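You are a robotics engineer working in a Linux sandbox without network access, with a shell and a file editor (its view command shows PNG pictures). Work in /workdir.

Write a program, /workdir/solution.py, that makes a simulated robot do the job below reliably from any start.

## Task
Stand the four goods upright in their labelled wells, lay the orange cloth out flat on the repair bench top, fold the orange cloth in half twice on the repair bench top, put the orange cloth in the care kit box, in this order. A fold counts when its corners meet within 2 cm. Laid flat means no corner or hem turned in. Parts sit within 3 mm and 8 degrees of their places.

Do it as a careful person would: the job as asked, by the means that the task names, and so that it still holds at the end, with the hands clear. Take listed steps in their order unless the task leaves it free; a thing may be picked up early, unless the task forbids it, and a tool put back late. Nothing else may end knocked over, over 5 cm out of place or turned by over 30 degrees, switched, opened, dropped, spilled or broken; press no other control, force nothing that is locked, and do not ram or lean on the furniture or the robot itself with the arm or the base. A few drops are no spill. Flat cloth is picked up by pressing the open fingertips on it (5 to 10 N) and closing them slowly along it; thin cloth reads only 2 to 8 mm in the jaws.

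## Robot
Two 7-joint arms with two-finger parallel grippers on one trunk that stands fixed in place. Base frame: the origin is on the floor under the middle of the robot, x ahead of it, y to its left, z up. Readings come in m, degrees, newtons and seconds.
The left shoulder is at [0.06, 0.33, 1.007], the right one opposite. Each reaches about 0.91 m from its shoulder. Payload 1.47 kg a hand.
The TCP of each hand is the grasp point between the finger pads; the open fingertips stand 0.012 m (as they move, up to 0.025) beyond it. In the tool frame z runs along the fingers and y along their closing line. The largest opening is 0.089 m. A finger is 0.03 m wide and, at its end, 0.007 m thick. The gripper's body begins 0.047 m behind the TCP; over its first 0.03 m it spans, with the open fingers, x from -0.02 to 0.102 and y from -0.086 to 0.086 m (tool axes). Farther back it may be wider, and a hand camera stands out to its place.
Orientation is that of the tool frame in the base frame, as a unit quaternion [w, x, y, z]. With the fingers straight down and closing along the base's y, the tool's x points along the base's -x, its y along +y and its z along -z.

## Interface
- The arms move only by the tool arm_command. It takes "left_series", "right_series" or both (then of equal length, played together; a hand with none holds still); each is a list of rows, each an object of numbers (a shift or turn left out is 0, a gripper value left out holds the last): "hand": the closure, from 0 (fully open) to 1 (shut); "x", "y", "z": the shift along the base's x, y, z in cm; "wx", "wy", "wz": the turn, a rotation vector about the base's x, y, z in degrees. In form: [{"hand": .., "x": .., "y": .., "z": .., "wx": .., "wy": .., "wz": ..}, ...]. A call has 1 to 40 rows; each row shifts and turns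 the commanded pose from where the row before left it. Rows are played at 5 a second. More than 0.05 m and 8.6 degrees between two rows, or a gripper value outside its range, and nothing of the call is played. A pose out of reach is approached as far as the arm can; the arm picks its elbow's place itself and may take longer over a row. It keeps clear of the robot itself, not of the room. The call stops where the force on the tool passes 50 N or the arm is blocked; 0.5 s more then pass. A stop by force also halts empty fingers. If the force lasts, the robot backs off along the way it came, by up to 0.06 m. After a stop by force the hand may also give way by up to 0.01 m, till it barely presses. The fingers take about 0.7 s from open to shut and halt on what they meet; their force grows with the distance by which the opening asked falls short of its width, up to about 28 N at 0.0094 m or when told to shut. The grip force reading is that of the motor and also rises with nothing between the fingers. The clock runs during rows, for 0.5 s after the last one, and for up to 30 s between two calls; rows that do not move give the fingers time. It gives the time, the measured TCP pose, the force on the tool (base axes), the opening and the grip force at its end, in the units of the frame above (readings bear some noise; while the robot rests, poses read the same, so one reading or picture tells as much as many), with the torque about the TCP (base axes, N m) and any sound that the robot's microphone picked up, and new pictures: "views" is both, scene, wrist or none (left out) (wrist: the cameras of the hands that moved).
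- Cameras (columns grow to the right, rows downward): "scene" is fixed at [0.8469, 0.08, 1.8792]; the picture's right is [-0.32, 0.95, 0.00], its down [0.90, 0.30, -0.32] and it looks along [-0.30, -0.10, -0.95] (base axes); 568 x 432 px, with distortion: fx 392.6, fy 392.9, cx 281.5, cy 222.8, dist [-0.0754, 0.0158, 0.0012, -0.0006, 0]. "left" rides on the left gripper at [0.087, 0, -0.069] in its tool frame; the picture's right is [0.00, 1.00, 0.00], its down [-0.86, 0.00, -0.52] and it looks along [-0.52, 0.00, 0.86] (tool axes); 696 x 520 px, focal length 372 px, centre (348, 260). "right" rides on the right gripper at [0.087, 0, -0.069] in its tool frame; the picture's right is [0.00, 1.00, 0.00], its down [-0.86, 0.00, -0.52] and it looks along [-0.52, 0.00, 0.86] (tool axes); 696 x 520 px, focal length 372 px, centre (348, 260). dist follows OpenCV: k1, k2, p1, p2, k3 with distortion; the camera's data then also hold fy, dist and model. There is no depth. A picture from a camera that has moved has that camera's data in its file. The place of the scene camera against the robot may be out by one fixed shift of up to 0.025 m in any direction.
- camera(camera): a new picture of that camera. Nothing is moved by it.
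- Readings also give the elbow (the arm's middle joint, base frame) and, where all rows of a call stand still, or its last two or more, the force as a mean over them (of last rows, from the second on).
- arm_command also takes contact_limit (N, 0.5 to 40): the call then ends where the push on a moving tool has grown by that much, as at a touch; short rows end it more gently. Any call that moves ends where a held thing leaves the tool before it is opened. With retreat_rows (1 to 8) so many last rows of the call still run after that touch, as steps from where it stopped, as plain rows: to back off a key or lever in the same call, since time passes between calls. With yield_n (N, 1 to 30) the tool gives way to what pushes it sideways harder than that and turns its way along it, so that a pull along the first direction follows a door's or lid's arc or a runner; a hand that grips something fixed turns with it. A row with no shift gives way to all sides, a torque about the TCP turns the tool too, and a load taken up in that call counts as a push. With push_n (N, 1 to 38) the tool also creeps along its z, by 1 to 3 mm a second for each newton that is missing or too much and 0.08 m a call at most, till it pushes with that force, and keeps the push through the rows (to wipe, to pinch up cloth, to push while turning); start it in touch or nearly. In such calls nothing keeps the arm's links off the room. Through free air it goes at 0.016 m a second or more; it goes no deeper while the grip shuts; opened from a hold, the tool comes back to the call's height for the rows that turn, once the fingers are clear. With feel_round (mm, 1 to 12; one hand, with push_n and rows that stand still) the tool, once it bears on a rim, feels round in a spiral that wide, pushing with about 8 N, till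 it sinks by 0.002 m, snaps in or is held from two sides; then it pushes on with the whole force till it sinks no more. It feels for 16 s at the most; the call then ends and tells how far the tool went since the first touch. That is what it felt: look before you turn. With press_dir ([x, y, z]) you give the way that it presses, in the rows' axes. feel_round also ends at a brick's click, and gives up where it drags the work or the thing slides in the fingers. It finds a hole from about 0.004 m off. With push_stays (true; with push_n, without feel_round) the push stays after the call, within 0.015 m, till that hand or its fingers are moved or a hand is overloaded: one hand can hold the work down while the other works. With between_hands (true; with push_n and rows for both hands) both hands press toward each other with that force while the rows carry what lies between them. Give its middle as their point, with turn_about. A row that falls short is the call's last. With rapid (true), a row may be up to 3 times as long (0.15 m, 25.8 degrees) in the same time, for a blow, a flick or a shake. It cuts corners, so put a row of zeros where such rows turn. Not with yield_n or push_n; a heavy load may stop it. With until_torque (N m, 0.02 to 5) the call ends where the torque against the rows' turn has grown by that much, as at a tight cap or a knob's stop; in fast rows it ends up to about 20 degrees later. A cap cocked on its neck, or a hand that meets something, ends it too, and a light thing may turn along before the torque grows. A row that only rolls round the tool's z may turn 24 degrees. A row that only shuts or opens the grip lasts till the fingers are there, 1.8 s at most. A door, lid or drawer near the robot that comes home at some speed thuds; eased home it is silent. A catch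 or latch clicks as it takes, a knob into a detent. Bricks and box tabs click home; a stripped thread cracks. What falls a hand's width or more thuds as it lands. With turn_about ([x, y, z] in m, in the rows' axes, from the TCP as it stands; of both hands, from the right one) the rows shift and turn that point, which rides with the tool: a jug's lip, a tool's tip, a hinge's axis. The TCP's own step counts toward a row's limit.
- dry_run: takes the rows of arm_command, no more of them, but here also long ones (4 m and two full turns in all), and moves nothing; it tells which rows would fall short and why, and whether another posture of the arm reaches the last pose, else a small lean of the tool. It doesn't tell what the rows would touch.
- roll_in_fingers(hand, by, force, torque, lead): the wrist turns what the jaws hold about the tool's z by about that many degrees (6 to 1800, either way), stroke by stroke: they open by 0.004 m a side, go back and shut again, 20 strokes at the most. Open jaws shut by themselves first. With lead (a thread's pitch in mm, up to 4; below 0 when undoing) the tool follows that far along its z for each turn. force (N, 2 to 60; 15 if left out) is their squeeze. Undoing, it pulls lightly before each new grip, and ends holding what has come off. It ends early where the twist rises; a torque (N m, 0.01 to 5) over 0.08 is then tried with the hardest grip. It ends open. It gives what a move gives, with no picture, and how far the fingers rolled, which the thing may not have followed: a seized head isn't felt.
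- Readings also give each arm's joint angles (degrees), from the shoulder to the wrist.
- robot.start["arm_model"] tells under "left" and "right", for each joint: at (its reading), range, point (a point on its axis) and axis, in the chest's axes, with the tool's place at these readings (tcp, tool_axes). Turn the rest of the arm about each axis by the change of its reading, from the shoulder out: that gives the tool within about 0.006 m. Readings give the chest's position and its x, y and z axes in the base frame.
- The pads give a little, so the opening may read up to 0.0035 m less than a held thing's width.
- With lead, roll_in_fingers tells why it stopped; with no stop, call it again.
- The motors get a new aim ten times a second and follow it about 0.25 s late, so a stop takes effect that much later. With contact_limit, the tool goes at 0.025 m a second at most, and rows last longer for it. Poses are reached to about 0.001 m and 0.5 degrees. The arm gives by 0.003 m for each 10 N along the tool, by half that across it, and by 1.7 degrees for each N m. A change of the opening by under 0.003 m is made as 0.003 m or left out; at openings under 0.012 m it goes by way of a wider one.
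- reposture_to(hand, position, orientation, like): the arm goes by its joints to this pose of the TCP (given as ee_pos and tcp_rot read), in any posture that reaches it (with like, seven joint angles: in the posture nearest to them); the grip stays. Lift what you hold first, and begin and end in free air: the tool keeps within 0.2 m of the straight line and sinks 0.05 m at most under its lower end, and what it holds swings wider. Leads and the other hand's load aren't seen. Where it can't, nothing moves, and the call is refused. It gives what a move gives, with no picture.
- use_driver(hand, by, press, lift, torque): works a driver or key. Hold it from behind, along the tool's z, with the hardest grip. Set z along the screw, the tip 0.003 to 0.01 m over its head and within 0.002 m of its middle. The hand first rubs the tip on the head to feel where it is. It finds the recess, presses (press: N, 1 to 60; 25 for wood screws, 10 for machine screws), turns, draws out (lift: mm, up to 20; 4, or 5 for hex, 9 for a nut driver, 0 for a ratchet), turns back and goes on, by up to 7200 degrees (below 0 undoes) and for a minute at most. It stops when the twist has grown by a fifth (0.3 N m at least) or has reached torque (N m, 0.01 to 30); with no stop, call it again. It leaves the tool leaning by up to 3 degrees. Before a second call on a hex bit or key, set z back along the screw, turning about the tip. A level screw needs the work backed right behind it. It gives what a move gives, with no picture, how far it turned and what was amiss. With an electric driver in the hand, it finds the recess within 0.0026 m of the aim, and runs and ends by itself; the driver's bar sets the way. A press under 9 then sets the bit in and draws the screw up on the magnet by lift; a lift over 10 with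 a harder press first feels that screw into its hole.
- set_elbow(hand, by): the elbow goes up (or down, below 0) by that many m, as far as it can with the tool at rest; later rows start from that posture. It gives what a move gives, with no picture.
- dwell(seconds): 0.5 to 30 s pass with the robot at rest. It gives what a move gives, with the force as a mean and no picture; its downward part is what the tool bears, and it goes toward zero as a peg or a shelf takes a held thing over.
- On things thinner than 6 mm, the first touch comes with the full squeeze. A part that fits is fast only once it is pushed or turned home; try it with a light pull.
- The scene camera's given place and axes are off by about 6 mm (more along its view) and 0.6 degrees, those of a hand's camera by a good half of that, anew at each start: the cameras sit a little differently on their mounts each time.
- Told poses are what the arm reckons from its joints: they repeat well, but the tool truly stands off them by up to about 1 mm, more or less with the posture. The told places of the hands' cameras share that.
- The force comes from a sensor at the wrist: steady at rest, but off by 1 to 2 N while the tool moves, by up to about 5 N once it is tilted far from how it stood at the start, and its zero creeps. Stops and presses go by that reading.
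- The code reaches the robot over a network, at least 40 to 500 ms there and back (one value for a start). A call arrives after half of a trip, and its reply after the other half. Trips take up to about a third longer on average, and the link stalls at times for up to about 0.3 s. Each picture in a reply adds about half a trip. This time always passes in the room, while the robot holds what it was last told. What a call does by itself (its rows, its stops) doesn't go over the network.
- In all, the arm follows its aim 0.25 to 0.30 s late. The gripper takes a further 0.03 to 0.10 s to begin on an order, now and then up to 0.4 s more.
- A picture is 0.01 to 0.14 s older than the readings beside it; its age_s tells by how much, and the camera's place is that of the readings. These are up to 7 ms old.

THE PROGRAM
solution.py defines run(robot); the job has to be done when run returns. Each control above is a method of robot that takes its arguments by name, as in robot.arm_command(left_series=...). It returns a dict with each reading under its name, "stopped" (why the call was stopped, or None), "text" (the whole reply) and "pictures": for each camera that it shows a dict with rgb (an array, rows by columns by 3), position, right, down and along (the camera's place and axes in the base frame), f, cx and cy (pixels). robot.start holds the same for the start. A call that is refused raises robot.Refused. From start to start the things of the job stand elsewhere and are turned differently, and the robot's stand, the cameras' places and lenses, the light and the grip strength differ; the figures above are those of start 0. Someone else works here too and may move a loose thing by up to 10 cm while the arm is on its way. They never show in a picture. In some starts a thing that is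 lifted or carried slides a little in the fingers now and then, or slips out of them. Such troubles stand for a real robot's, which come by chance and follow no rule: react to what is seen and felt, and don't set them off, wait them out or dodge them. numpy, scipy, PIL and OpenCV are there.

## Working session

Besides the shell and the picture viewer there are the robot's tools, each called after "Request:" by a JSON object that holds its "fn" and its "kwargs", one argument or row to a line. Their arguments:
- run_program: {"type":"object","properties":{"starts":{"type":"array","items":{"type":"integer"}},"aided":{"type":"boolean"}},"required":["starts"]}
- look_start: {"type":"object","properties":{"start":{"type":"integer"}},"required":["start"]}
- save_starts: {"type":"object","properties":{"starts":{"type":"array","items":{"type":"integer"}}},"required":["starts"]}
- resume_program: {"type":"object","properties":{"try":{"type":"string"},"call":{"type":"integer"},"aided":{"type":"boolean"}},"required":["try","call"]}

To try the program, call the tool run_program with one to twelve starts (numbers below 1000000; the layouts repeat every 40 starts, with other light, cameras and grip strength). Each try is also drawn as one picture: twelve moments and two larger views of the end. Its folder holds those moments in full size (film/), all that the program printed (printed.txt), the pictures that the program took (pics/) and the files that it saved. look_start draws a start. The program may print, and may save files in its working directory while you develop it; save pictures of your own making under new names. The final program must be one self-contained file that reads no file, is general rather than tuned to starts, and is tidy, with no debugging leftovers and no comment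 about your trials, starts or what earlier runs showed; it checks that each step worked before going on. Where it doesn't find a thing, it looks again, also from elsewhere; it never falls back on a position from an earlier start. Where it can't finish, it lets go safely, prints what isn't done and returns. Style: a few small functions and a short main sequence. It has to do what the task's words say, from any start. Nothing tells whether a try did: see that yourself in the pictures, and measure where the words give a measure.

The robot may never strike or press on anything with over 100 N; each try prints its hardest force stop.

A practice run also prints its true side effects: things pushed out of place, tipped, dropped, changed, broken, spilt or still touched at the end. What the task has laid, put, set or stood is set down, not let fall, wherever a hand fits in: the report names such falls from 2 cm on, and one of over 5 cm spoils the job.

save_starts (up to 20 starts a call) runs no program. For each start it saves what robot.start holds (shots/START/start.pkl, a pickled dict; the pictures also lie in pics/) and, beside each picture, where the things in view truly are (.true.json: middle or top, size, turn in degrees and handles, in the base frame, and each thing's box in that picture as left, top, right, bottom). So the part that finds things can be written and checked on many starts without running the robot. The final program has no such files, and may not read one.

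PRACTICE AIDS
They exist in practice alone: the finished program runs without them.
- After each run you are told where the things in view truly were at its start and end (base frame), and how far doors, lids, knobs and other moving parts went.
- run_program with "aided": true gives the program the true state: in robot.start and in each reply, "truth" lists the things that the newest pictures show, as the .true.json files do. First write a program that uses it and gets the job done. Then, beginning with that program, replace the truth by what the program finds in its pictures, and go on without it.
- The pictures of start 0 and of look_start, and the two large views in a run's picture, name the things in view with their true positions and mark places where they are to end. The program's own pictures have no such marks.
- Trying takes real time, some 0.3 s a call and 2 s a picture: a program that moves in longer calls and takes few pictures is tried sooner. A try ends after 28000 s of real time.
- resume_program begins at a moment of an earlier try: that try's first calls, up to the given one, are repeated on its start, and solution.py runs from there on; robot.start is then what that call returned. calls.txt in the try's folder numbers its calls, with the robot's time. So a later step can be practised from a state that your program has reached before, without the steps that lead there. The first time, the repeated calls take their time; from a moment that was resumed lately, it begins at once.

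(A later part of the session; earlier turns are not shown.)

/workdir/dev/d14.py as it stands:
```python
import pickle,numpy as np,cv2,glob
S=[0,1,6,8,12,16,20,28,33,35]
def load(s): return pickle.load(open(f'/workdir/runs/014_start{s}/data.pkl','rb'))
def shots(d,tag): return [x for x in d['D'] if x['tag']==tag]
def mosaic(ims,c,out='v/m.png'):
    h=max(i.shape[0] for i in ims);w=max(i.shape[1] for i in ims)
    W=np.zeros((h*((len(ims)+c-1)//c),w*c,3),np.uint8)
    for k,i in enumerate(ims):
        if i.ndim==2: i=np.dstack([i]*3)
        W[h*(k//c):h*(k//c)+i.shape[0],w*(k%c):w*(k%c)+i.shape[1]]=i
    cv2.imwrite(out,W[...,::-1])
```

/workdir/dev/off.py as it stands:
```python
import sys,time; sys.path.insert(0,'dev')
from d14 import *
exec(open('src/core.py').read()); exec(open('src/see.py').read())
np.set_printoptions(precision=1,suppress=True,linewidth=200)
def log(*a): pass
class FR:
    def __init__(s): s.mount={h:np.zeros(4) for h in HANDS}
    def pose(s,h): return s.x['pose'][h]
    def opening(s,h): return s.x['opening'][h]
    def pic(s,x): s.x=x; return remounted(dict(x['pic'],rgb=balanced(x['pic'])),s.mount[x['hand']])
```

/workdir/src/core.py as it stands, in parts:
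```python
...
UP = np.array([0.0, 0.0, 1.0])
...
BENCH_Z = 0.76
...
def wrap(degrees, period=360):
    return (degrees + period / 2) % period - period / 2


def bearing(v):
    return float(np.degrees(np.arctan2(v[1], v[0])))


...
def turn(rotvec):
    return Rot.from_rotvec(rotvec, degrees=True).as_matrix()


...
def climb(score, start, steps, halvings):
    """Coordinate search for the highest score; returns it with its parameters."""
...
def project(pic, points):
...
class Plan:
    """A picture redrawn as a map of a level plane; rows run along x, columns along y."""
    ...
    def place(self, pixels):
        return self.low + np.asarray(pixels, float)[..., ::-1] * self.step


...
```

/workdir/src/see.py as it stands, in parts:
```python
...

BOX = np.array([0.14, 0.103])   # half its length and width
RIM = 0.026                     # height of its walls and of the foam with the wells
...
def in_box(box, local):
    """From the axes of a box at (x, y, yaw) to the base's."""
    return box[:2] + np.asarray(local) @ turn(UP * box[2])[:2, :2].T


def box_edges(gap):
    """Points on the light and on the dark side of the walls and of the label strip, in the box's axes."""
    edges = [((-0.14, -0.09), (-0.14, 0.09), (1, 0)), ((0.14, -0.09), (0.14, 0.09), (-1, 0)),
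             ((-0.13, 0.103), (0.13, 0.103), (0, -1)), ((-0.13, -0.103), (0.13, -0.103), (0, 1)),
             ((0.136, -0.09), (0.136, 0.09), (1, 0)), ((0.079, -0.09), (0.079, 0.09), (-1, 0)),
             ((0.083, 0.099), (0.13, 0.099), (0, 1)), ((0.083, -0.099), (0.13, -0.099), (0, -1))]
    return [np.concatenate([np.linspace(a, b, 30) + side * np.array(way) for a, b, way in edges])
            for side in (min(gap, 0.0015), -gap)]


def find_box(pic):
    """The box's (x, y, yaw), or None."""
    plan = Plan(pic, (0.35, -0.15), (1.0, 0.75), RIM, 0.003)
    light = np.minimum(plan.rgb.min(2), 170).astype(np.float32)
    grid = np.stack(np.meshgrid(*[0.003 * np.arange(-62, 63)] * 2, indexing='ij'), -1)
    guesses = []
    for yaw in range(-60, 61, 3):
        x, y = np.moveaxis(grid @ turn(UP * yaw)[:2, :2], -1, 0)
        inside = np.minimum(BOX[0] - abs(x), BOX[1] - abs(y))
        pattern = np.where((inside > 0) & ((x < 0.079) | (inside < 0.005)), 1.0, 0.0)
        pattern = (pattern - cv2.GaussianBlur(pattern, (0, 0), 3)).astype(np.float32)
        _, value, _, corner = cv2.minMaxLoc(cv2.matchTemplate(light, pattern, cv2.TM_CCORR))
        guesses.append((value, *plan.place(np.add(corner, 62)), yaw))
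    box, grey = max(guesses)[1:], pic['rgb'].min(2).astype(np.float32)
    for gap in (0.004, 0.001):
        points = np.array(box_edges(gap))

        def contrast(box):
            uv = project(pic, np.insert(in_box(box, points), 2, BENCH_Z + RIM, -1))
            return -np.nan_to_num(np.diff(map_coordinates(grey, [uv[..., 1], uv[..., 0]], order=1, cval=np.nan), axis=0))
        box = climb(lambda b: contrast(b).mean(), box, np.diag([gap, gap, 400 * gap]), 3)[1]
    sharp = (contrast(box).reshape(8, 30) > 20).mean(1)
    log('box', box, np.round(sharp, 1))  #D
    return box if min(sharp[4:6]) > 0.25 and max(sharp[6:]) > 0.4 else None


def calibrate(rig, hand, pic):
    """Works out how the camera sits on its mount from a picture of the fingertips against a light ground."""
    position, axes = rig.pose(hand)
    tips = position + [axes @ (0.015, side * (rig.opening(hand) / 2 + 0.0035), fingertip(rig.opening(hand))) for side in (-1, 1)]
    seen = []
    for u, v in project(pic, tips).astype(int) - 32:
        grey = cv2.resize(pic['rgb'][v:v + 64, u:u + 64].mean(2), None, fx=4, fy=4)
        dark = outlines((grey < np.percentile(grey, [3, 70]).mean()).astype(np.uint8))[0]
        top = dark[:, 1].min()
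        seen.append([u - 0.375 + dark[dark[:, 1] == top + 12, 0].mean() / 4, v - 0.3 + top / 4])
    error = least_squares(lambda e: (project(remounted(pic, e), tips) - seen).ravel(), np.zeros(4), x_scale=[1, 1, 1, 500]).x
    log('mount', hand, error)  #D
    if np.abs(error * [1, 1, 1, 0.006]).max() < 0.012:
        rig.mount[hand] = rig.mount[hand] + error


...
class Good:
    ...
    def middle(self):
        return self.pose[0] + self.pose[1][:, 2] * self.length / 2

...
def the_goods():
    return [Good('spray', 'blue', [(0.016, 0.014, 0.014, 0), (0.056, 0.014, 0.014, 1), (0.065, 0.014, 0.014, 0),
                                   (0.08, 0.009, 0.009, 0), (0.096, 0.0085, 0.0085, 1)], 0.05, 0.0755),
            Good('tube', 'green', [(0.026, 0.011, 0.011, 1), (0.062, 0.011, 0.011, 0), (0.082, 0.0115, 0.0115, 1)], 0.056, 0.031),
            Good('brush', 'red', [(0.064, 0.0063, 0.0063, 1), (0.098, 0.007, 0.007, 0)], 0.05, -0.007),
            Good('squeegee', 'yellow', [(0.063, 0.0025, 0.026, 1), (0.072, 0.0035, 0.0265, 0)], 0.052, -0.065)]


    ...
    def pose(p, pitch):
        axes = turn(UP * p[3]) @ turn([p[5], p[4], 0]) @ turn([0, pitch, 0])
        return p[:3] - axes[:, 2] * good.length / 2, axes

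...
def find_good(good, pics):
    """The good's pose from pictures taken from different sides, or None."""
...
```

View /workdir/v/m.png

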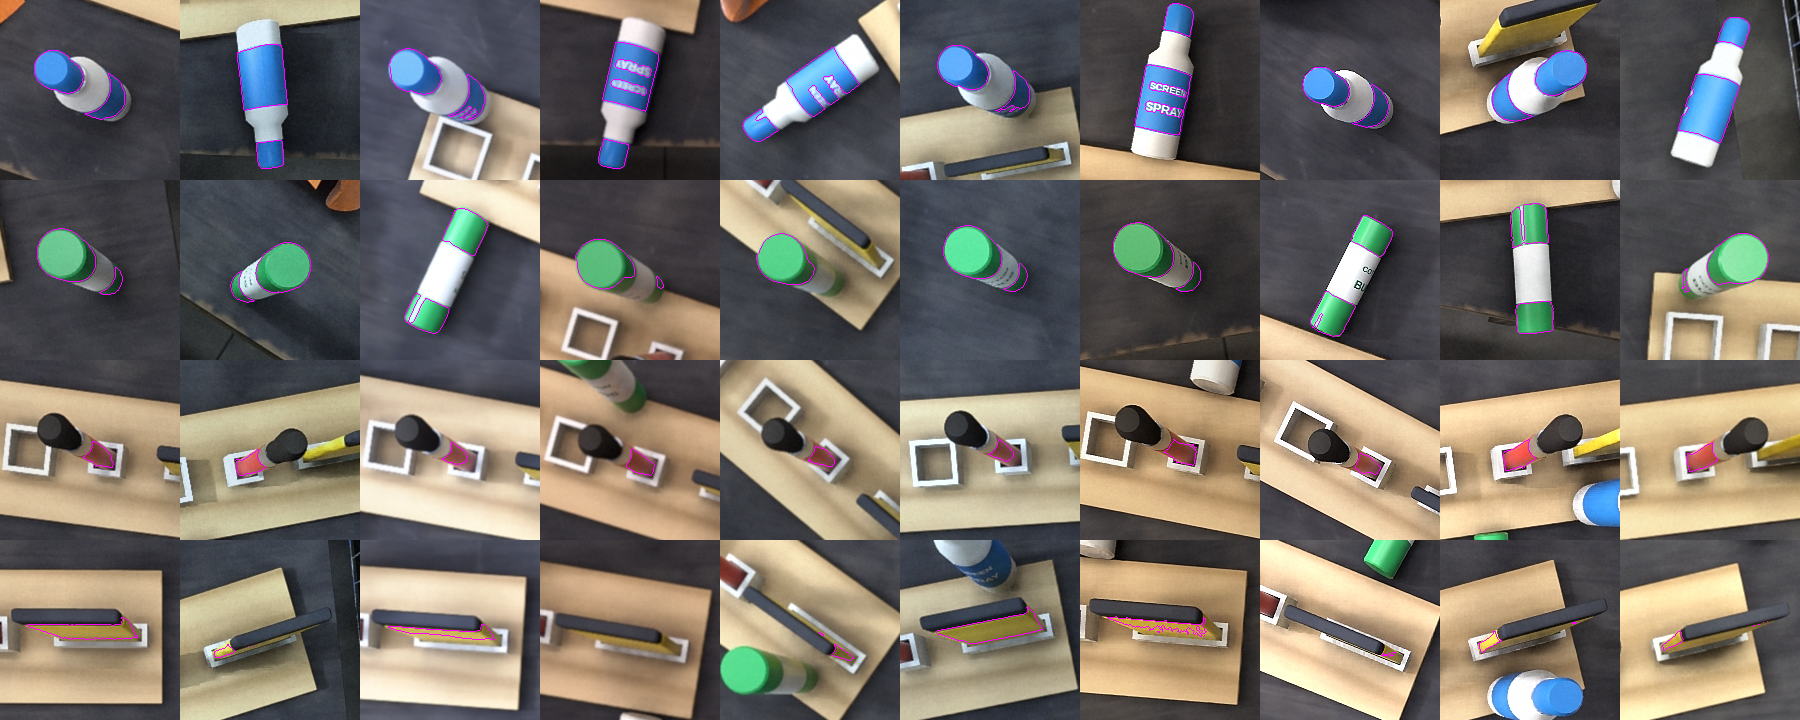

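```bash
cd /workdir && python - <<'E'
exec(open('dev/off.py').read())
acc=[]
x,y=np.meshgrid(np.arange(0.055,0.15,0.0002),np.arange(-0.11,0.11,0.0002),indexing='ij')
for s in S:
    d=load(s); r=FR(); calibrate(r,'left',r.pic(shots(d,'fopen')[0]))
    by=[t for t in d['T0'] if 'kit' in t['name']][0]['top'][1]
    p=r.pic(shots(d,'wells')[0]); b=np.array([0.65,by,0])
    uv=project(p,np.insert(in_box(b,np.stack([x,y],-1)),2,BENCH_Z+RIM,-1)).astype(np.float32)
    g=cv2.remap(p['rgb'],uv[...,0],uv[...,1],cv2.INTER_CUBIC).mean(2).astype(np.float32)
    if acc:
        _,W=cv2.findTransformECC(acc[0],g,np.eye(2,3,dtype=np.float32),cv2.MOTION_AFFINE,(3,200,1e-6),None,15)
        g=cv2.warpAffine(g,W,g.shape[::-1],flags=cv2.WARP_INVERSE_MAP|cv2.INTER_LINEAR)
        c=np.array([550,225,1]); print(s,r.mount['left']*[1000,1000,1000,1],((W@c-c[:2])*0.2)[::-1],(W[:,:2]-np.eye(2)).ravel()*100)
    acc.append(g)
m=np.mean(acc,0)
def edges(pr,o):
    d=np.gradient(pr); k=[i for i in range(6,len(d)-6) if abs(d[i])==abs(d[i-6:i+7]).max() and abs(d[i])>1.5]
    return np.array([o+0.2*i for i in k])
print('x',edges(m[:,610:630].mean(1),55)); print('y',edges(m[350:370].mean(0),-110)); print('y wells',edges(m[222:228].mean(0),-110))
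for yy in (75.5,31,-7,-65): print('x at',yy,edges(m[:,int((yy+110)*5)-3:int((yy+110)*5)+3].mean(1),55))
mosaic([(255*(m/255)**0.5).astype(np.uint8)],1)
E
```

```text
1 [4.  2.8 0.3 0.4] [0.4 2.4] [-0.4  0.5 -0.3 -1.2]
6 [-1.7 -2.6  0.6  0. ] [0.4 1.5] [ 0.1  0.3 -0.2  0. ]
8 [-1.3 -3.6  1.6  0.2] [-0.4  1.8] [-0.3  0.6 -0.  -0.5]
12 [ 3.8  0.7 -1.5 -0.3] [-0.7  0.2] [-1.4  0.3 -0.2 -1.5]
16 [-1.5 -1.4  3.9  0. ] [-0.8  1.1] [-0.3  0.5 -0.2 -0.6]
20 [0.1 1.5 3.8 0.1] [0.7 0.7] [ 0.1  0.6 -0.3  0.3]
28 [-0.1 -1.  -1.3 -0.5] [0.3 1.3] [-0.4  0.7 -0.1 -0.7]
33 [ 0.3  3.8  6.5 -0. ] [-1.   2.8] [-0.3  1.   0.  -0.9]
35 [ 3.2 -1.8  2.1  0.3] [0.7 1.5] [-0.3  0.3 -0.4 -0.3]
x [ 63.6  66.4  68.2  80.4 136.4 139. ]
y [-102.6  -99.6   95.8   98.8]
y wells [-102.6  -99.4  -89.6  -80.6  -60.2  -35.8  -12.6   -7.2    0.8   20.2   38.4   43.2   60.2   79.4   89.2   96.    99. ]
x at 75.5 [ 63.6  68.4  74.6  78.   80.6  86.4  88.4 107.6 115.6 136.6 139. ]
x at 31 [ 61.8  63.8  68.2  70.8  77.8  80.4  89.2 104.4 107.6 112.4 136.6 139. ]
x at -7 [ 63.8  66.4  68.2  71.4  77.6  80.4  99.2 107.8 136.2 139. ]
x at -65 [ 63.   66.4  68.   71.8  74.8  78.6  80.2  96.4 102.2 105.2 136.4 139. ]
```

View /workdir/v/m.png

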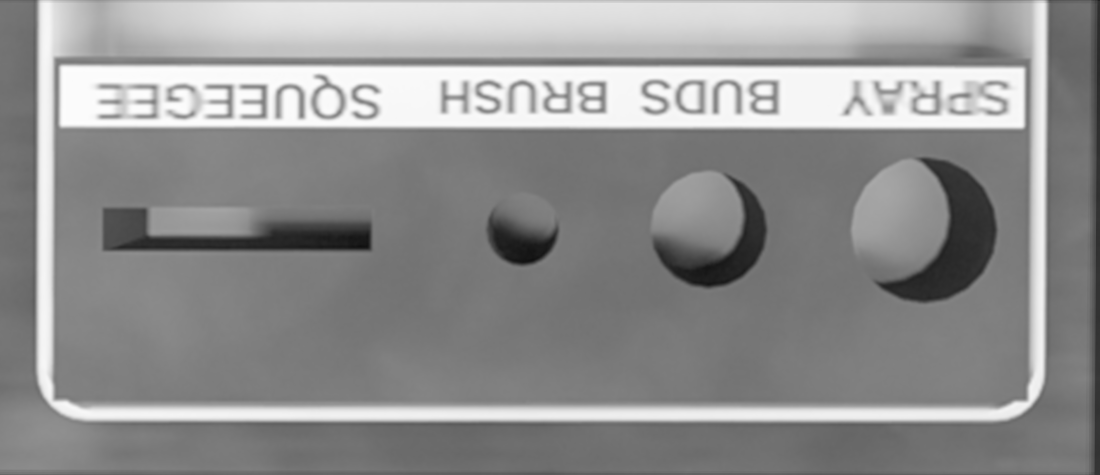

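```bash
cd /workdir && python - <<'E'
s=open('src/see.py').read()
s=s.replace('0.14, 0.103])','0.139, 0.102])').replace('(-0.14,','(-0.139,').replace('(0.14,','(0.139,').replace('0.103','0.102').replace('(0.079,','(0.0793,')
s=s.replace('/ 2 + 0.0035)','/ 2 + 0.0045)').replace('0.05, 0.0755','0.05, 0.0775').replace('0.056, 0.031','0.056, 0.0339').replace('0.05, -0.007','0.05, -0.0038').replace('0.052, -0.065','0.052, -0.0617')
a=s.index("    box, grey = max(guesses)"); b=s.index("        def contrast")
s=s[:a]+'''    box = max(guesses)[1:]
    for gap in (0.006, 0.003, 0.001):
        blur = 0.5 * gap * pic['f'] / (pic['position'][2] - BENCH_Z)
        points, grey = np.array(box_edges(gap)), cv2.GaussianBlur(pic['rgb'].min(2).astype(np.float32), (0, 0), blur)

'''+s[b:]
open('src/see.py','w').write(s)
E
python - <<'E'
exec(open('dev/off.py').read())
L=[]
def log(*a): L.append(a)
for s in S:
    d=load(s); r=FR(); calibrate(r,'left',r.pic(shots(d,'fopen')[0]))
    by=[t for t in d['T0'] if 'kit' in t['name']][0]['top'][1]
    o=[]
    for tag in ('boxhigh','wells','wells2','wells3'):
        p=r.pic(shots(d,tag)[0]); b=find_box(p); o.append(L[-1] if b is None else (b-[0.65,by,0])*[1000,1000,1])
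    print(s,r.mount['left']*[1000,1000,1000,1],*o,find_box(r.pic(shots(d,'survey')[1])))
    o=[];t0=time.time()
    for g in the_goods():
        t=[t for t in d['T0'] if g.name in t['name']][0]
        g.pose=find_good(g,[r.pic(x) for x in shots(d,g.name[:5])])
        o.append('%s %.2f %s'%(g.name[:2],g.score,None if g.pose is None else (str((g.middle()-t['centre'])*1000)+' t%d'%np.degrees(np.arccos(g.pose[1][2,2]))+(' y%d'%wrap(bearing(g.pose[1][:,1])-t['yaw'],360 if t['tilt']>9 else 180) if t['tilt']>9 or not g.round else ''))))
    print('    ',*o,round(time.time()-t0,1))
E
```

```text
0 [2.7 2.6 2.9 0.3] [ 2.1 -2.8 -0.1] [ 1.5 -1.8  0. ] [ 1.7 -1.6 -0.1] [ 1.2 -1.4 -0.1] None
     sp 0.87 [0.3 1.3 0.1] t0 tu 0.92 [0.7 0.6 2. ] t0 br 0.62 [-0.5  0.9  4.5] t0 sq 0.00 None 0.9
1 [ 4.1  2.5 -2.   0.4] [0.4 0.3 0.2] ('box', array([0.7, 0.3, 2.8]), array([0. , 0. , 0. , 0.1, 0. , 0.2, 0. , 0. ])) ('box', array([0.7, 0.3, 0.1]), array([0.1, 0. , 0.5, 0.4, 0. , 1. , 0. , 0. ])) [ 1.5 -0.1  0.2] None
     sp 0.89 [-3.   2.1 -9.5] t89 y1 tu 0.89 [-2.9 -0.1 -9.1] t0 br 0.63 [-4.3  1.8 -4.9] t0 sq 0.00 None 0.9
6 [-1.8 -3.  -1.6  0. ] [ 2.3 -1.6  0.1] [ 1.9 -0.2  0.1] [ 2.1 -0.8  0.1] [ 1.1 -1.6  0.1] None
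     sp 0.82 [ 0.4  2.1 -0.7] t0 tu 0.89 [-1.   1.4  1.4] t89 y0 br 0.54 [-0.1  0.6  3.5] t0 sq 0.79 [-0.4  2.1  9.8] t0 y0 0.8
8 [-1.4 -4.  -0.6  0.2] [-0.5  1.2 -0.1] [ 1.   0.3 -0.1] [ 0.9  0.5 -0. ] [1.5 0.6 0. ] None<stdin>:15: RuntimeWarning: invalid value encountered in arccos
Traceback (most recent call last):
  File "<stdin>", line 15, in <module>
ValueError: cannot convert float NaN to integer
```

```bash
cd /workdir && python - <<'E'
s=open('src/see.py').read()
a=s.index("def box_edges"); b=s.index("def calibrate")
s=s[:a]+'''def box_edges():
    """Points on the light and on the dark side of the edges round the foam, in the box's axes."""
    edges = [((0.139, -0.09), (0.139, 0.09), (-1, 0)), ((0.136, -0.09), (0.136, 0.09), (1, 0)),
             ((0.0793, -0.09), (0.0793, 0.09), (-1, 0)),
             ((0.083, 0.102), (0.13, 0.102), (0, -1)), ((0.083, -0.102), (0.13, -0.102), (0, 1)),
             ((0.083, 0.099), (0.13, 0.099), (0, 1)), ((0.083, -0.099), (0.13, -0.099), (0, -1))]
    return np.array([[np.linspace(a, b, 24) + side * np.array(way) for a, b, way in edges] for side in (0.001, -0.001)])


def rough_box(pic):
    plan = Plan(pic, (0.3, -0.2), (1.0, 0.8), RIM, 0.003)
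    light = np.minimum(plan.rgb.min(2), 170).astype(np.float32)
    grid = np.stack(np.meshgrid(*[0.003 * np.arange(-62, 63)] * 2, indexing='ij'), -1)
    guesses = []
    for yaw in range(-60, 61, 2):
        x, y = np.moveaxis(grid @ turn(UP * yaw)[:2, :2], -1, 0)
        inside = np.minimum(BOX[0] - abs(x), BOX[1] - abs(y))
        pattern = np.float32((inside > 0) & ((x < 0.079) | (inside < 0.005)))
        match = cv2.matchTemplate(light, pattern - cv2.GaussianBlur(pattern, (0, 0), 3), cv2.TM_CCORR)
        _, value, _, corner = cv2.minMaxLoc(match)
        guesses.append((value, *plan.place(np.add(corner, 62)), yaw))
    return np.array(max(guesses)[1:])


def find_box(pic, guess):
    """The box's (x, y, yaw) if it is within a few mm of the guess, else None."""
    points, grey = box_edges(), cv2.GaussianBlur(pic['rgb'].min(2).astype(np.float32), (0, 0), 1)

    def contrast(box):
        uv = project(pic, np.insert(in_box(box, points), 2, BENCH_Z + RIM, -1))
        light, dark = map_coordinates(grey, [uv[..., 1], uv[..., 0]], order=1, cval=np.nan)
        return np.nan_to_num(light - dark)
    shifts = np.arange(-0.0075, 0.008, 0.0015)
    box = max((guess + d for d in product(shifts, shifts, range(-3, 4))), key=lambda b: contrast(b).mean())
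    box = climb(lambda b: contrast(b).mean(), box, np.array([[0.001, 0, 0], [0, 0.001, 0], [0, -0.001, 0.5]]), 3)[1]
    sharp = (contrast(box) > 15).mean(1)
    log('box', box, np.round(sharp, 1))  #D
    return box if min(sharp[:3]) > 0.25 and max(sharp[5:]) > 0.4 else None


'''+s[b:]
open('src/see.py','w').write(s)
E
sed -i '1s/^/from itertools import product\n\n/' src/core.py
cat > dev/e1.py <<'E'
exec(open('dev/off.py').read())
L=[]
def log(*a): L.append(a)
for s in S:
    d=load(s); r=FR(); calibrate(r,'left',r.pic(shots(d,'fopen')[0]))
    by=[t for t in d['T0'] if 'kit' in t['name']][0]['top'][1]
    o=[]
    for tag in ('boxhigh','wells','wells2','wells3'):
        p=r.pic(shots(d,tag)[0]); b=find_box(p,rough_box(p)); o.append(L[-1] if b is None else (in_box(b,[0.1,0])-[0.75,by])*1000)
    p=r.pic(shots(d,'survey')[1])
    print(s,r.mount['left']*[1000,1000,1000,1],*o,find_box(p,rough_box(p)))
    o=[];t0=time.time()
    for g in the_goods():
        t=[t for t in d['T0'] if g.name in t['name']][0]
        g.pose=find_good(g,[r.pic(x) for x in shots(d,g.name[:5])])
        o.append('%s %.2f %s'%(g.name[:2],g.score,None if g.pose is None else (str(np.round((g.middle()-t['centre'])*1000).astype(int))+' t%d'%np.degrees(np.arccos(min(1,g.pose[1][2,2])))+(' y%d'%wrap(bearing(g.pose[1][:,1])-t['yaw'],360 if t['tilt']>9 else 180) if t['tilt']>9 or not g.round else ''))))
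    print('    ',*o,round(time.time()-t0,1))
E
python dev/e1.py
```

```text
0 [2.7 2.6 2.9 0.3] [ 2.2 -3. ] [ 1.5 -1.7] [ 1.7 -1.9] [ 1.4 -1.5] None
     sp 0.87 [0 1 0] t0 tu 0.92 [1 1 2] t0 br 0.62 [-1  1  5] t0 sq 0.00 None 1.2
1 [ 4.1  2.5 -2.   0.4] [0.6 0.6] ('box', array([ 0.7,  0.4, -0.1]), array([0. , 0. , 0.2, 0. , 0.1, 0. , 0. ])) ('box', array([0.7, 0.3, 0.1]), array([0., 0., 1., 0., 0., 0., 0.])) [1.6 0.2] None
     sp 0.89 [-3  2 -9] t89 y1 tu 0.89 [-3  0 -9] t0 br 0.63 [-4  2 -5] t0 sq 0.00 None 1.2
6 [-1.8 -3.  -1.6  0. ] [ 2.4 -1.7] ('box', array([0.7, 0.4, 0.8]), array([0. , 0. , 0.2, 0. , 0.1, 0. , 0. ])) [ 2.1 -0.6] [ 1.2 -1.5] None
     sp 0.82 [ 0  2 -1] t0 tu 0.89 [-1  1  1] t89 y0 br 0.54 [0 1 4] t0 sq 0.79 [ 0  2 10] t0 y0 1.2
8 [-1.4 -4.  -0.6  0.2] [-0.4  1. ] [1.  0.1] [0.7 0.4] [1.5 0.5] None
     sp 0.81 [-4  3 -1] t89 y-180 tu 0.83 [-3  2 -1] t0 br 0.57 [-4  1  0] t0 sq 0.81 [-4  1  2] t0 y-1 1.2
12 [ 3.8  0.4 -3.7 -0.3] [ 1.5 -2.3] [ 0.5 -0.7] ('box', array([0.7, 0.4, 0.1]), array([0., 0., 1., 0., 0., 0., 0.])) [-0.4 -1.5] None
     sp 0.83 [-1  2 -5] t89 y-179 tu 0.81 [ 0  3 -4] t0 br 0.62 [ 0  1 -4] t0 sq 0.00 None 0.8
16 [-1.6 -1.9  1.7  0. ] [-0.5 -1.3] [ 0.6 -0.5] [ 0.8 -0.8] [ 0.2 -0.4] None
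     sp 0.86 [ 3 -1 -3] t0 tu 0.92 [ 3  0 -1] t0 br 0.64 [ 2 -2  1] t0 sq 0.00 None 0.9
20 [0.1 1.1 1.6 0.1] [ 5.1 -1.2] [ 2.2 -1. ] [ 3.  -1.1] [ 1.6 -1.9] None
     sp 0.85 [2 1 5] t89 y-180 tu 0.91 [2 0 6] t0 br 0.65 [ 2 -1  6] t0 sq 0.81 [ 3 -1  6] t0 y-1 1.1
28 [-0.1 -1.4 -3.6 -0.5] [0.1 0.3] [ 1.6 -0.3] ('box', array([ 0.7,  0.4, -0.1]), array([0., 0., 1., 0., 0., 0., 0.])) [ 1.2 -0.7] None
     sp 0.86 [ -4  -1 -10] t0 tu 0.92 [-4  1 -8] t89 y10 br 0.59 [-3 -1 -7] t0 sq 0.87 [-3  0 -4] t0 y0 1.1
33 [ 0.3  3.5  4.4 -0. ] [-1.6  3.1] [0.4 1.3] [0.4 1.5] [1.4 1.4] None
     sp 0.87 [0 1 1] t0 tu 0.91 [-1  0  3] t89 y0 br 0.64 [0 0 3] t0 sq 0.73 [-1  2  6] t0 y1 1.7
35 [ 3.3 -2.3 -0.2  0.3] [ 2.9 -1.7] [ 2.1 -0.3] [ 2.4 -0.4] [ 1.2 -0.8] None
     sp 0.90 [-2 -1  1] t89 y0 tu 0.82 [-1 -1  2] t0 br 0.56 [-2 -2  4] t0 sq 0.00 None 1.2
```

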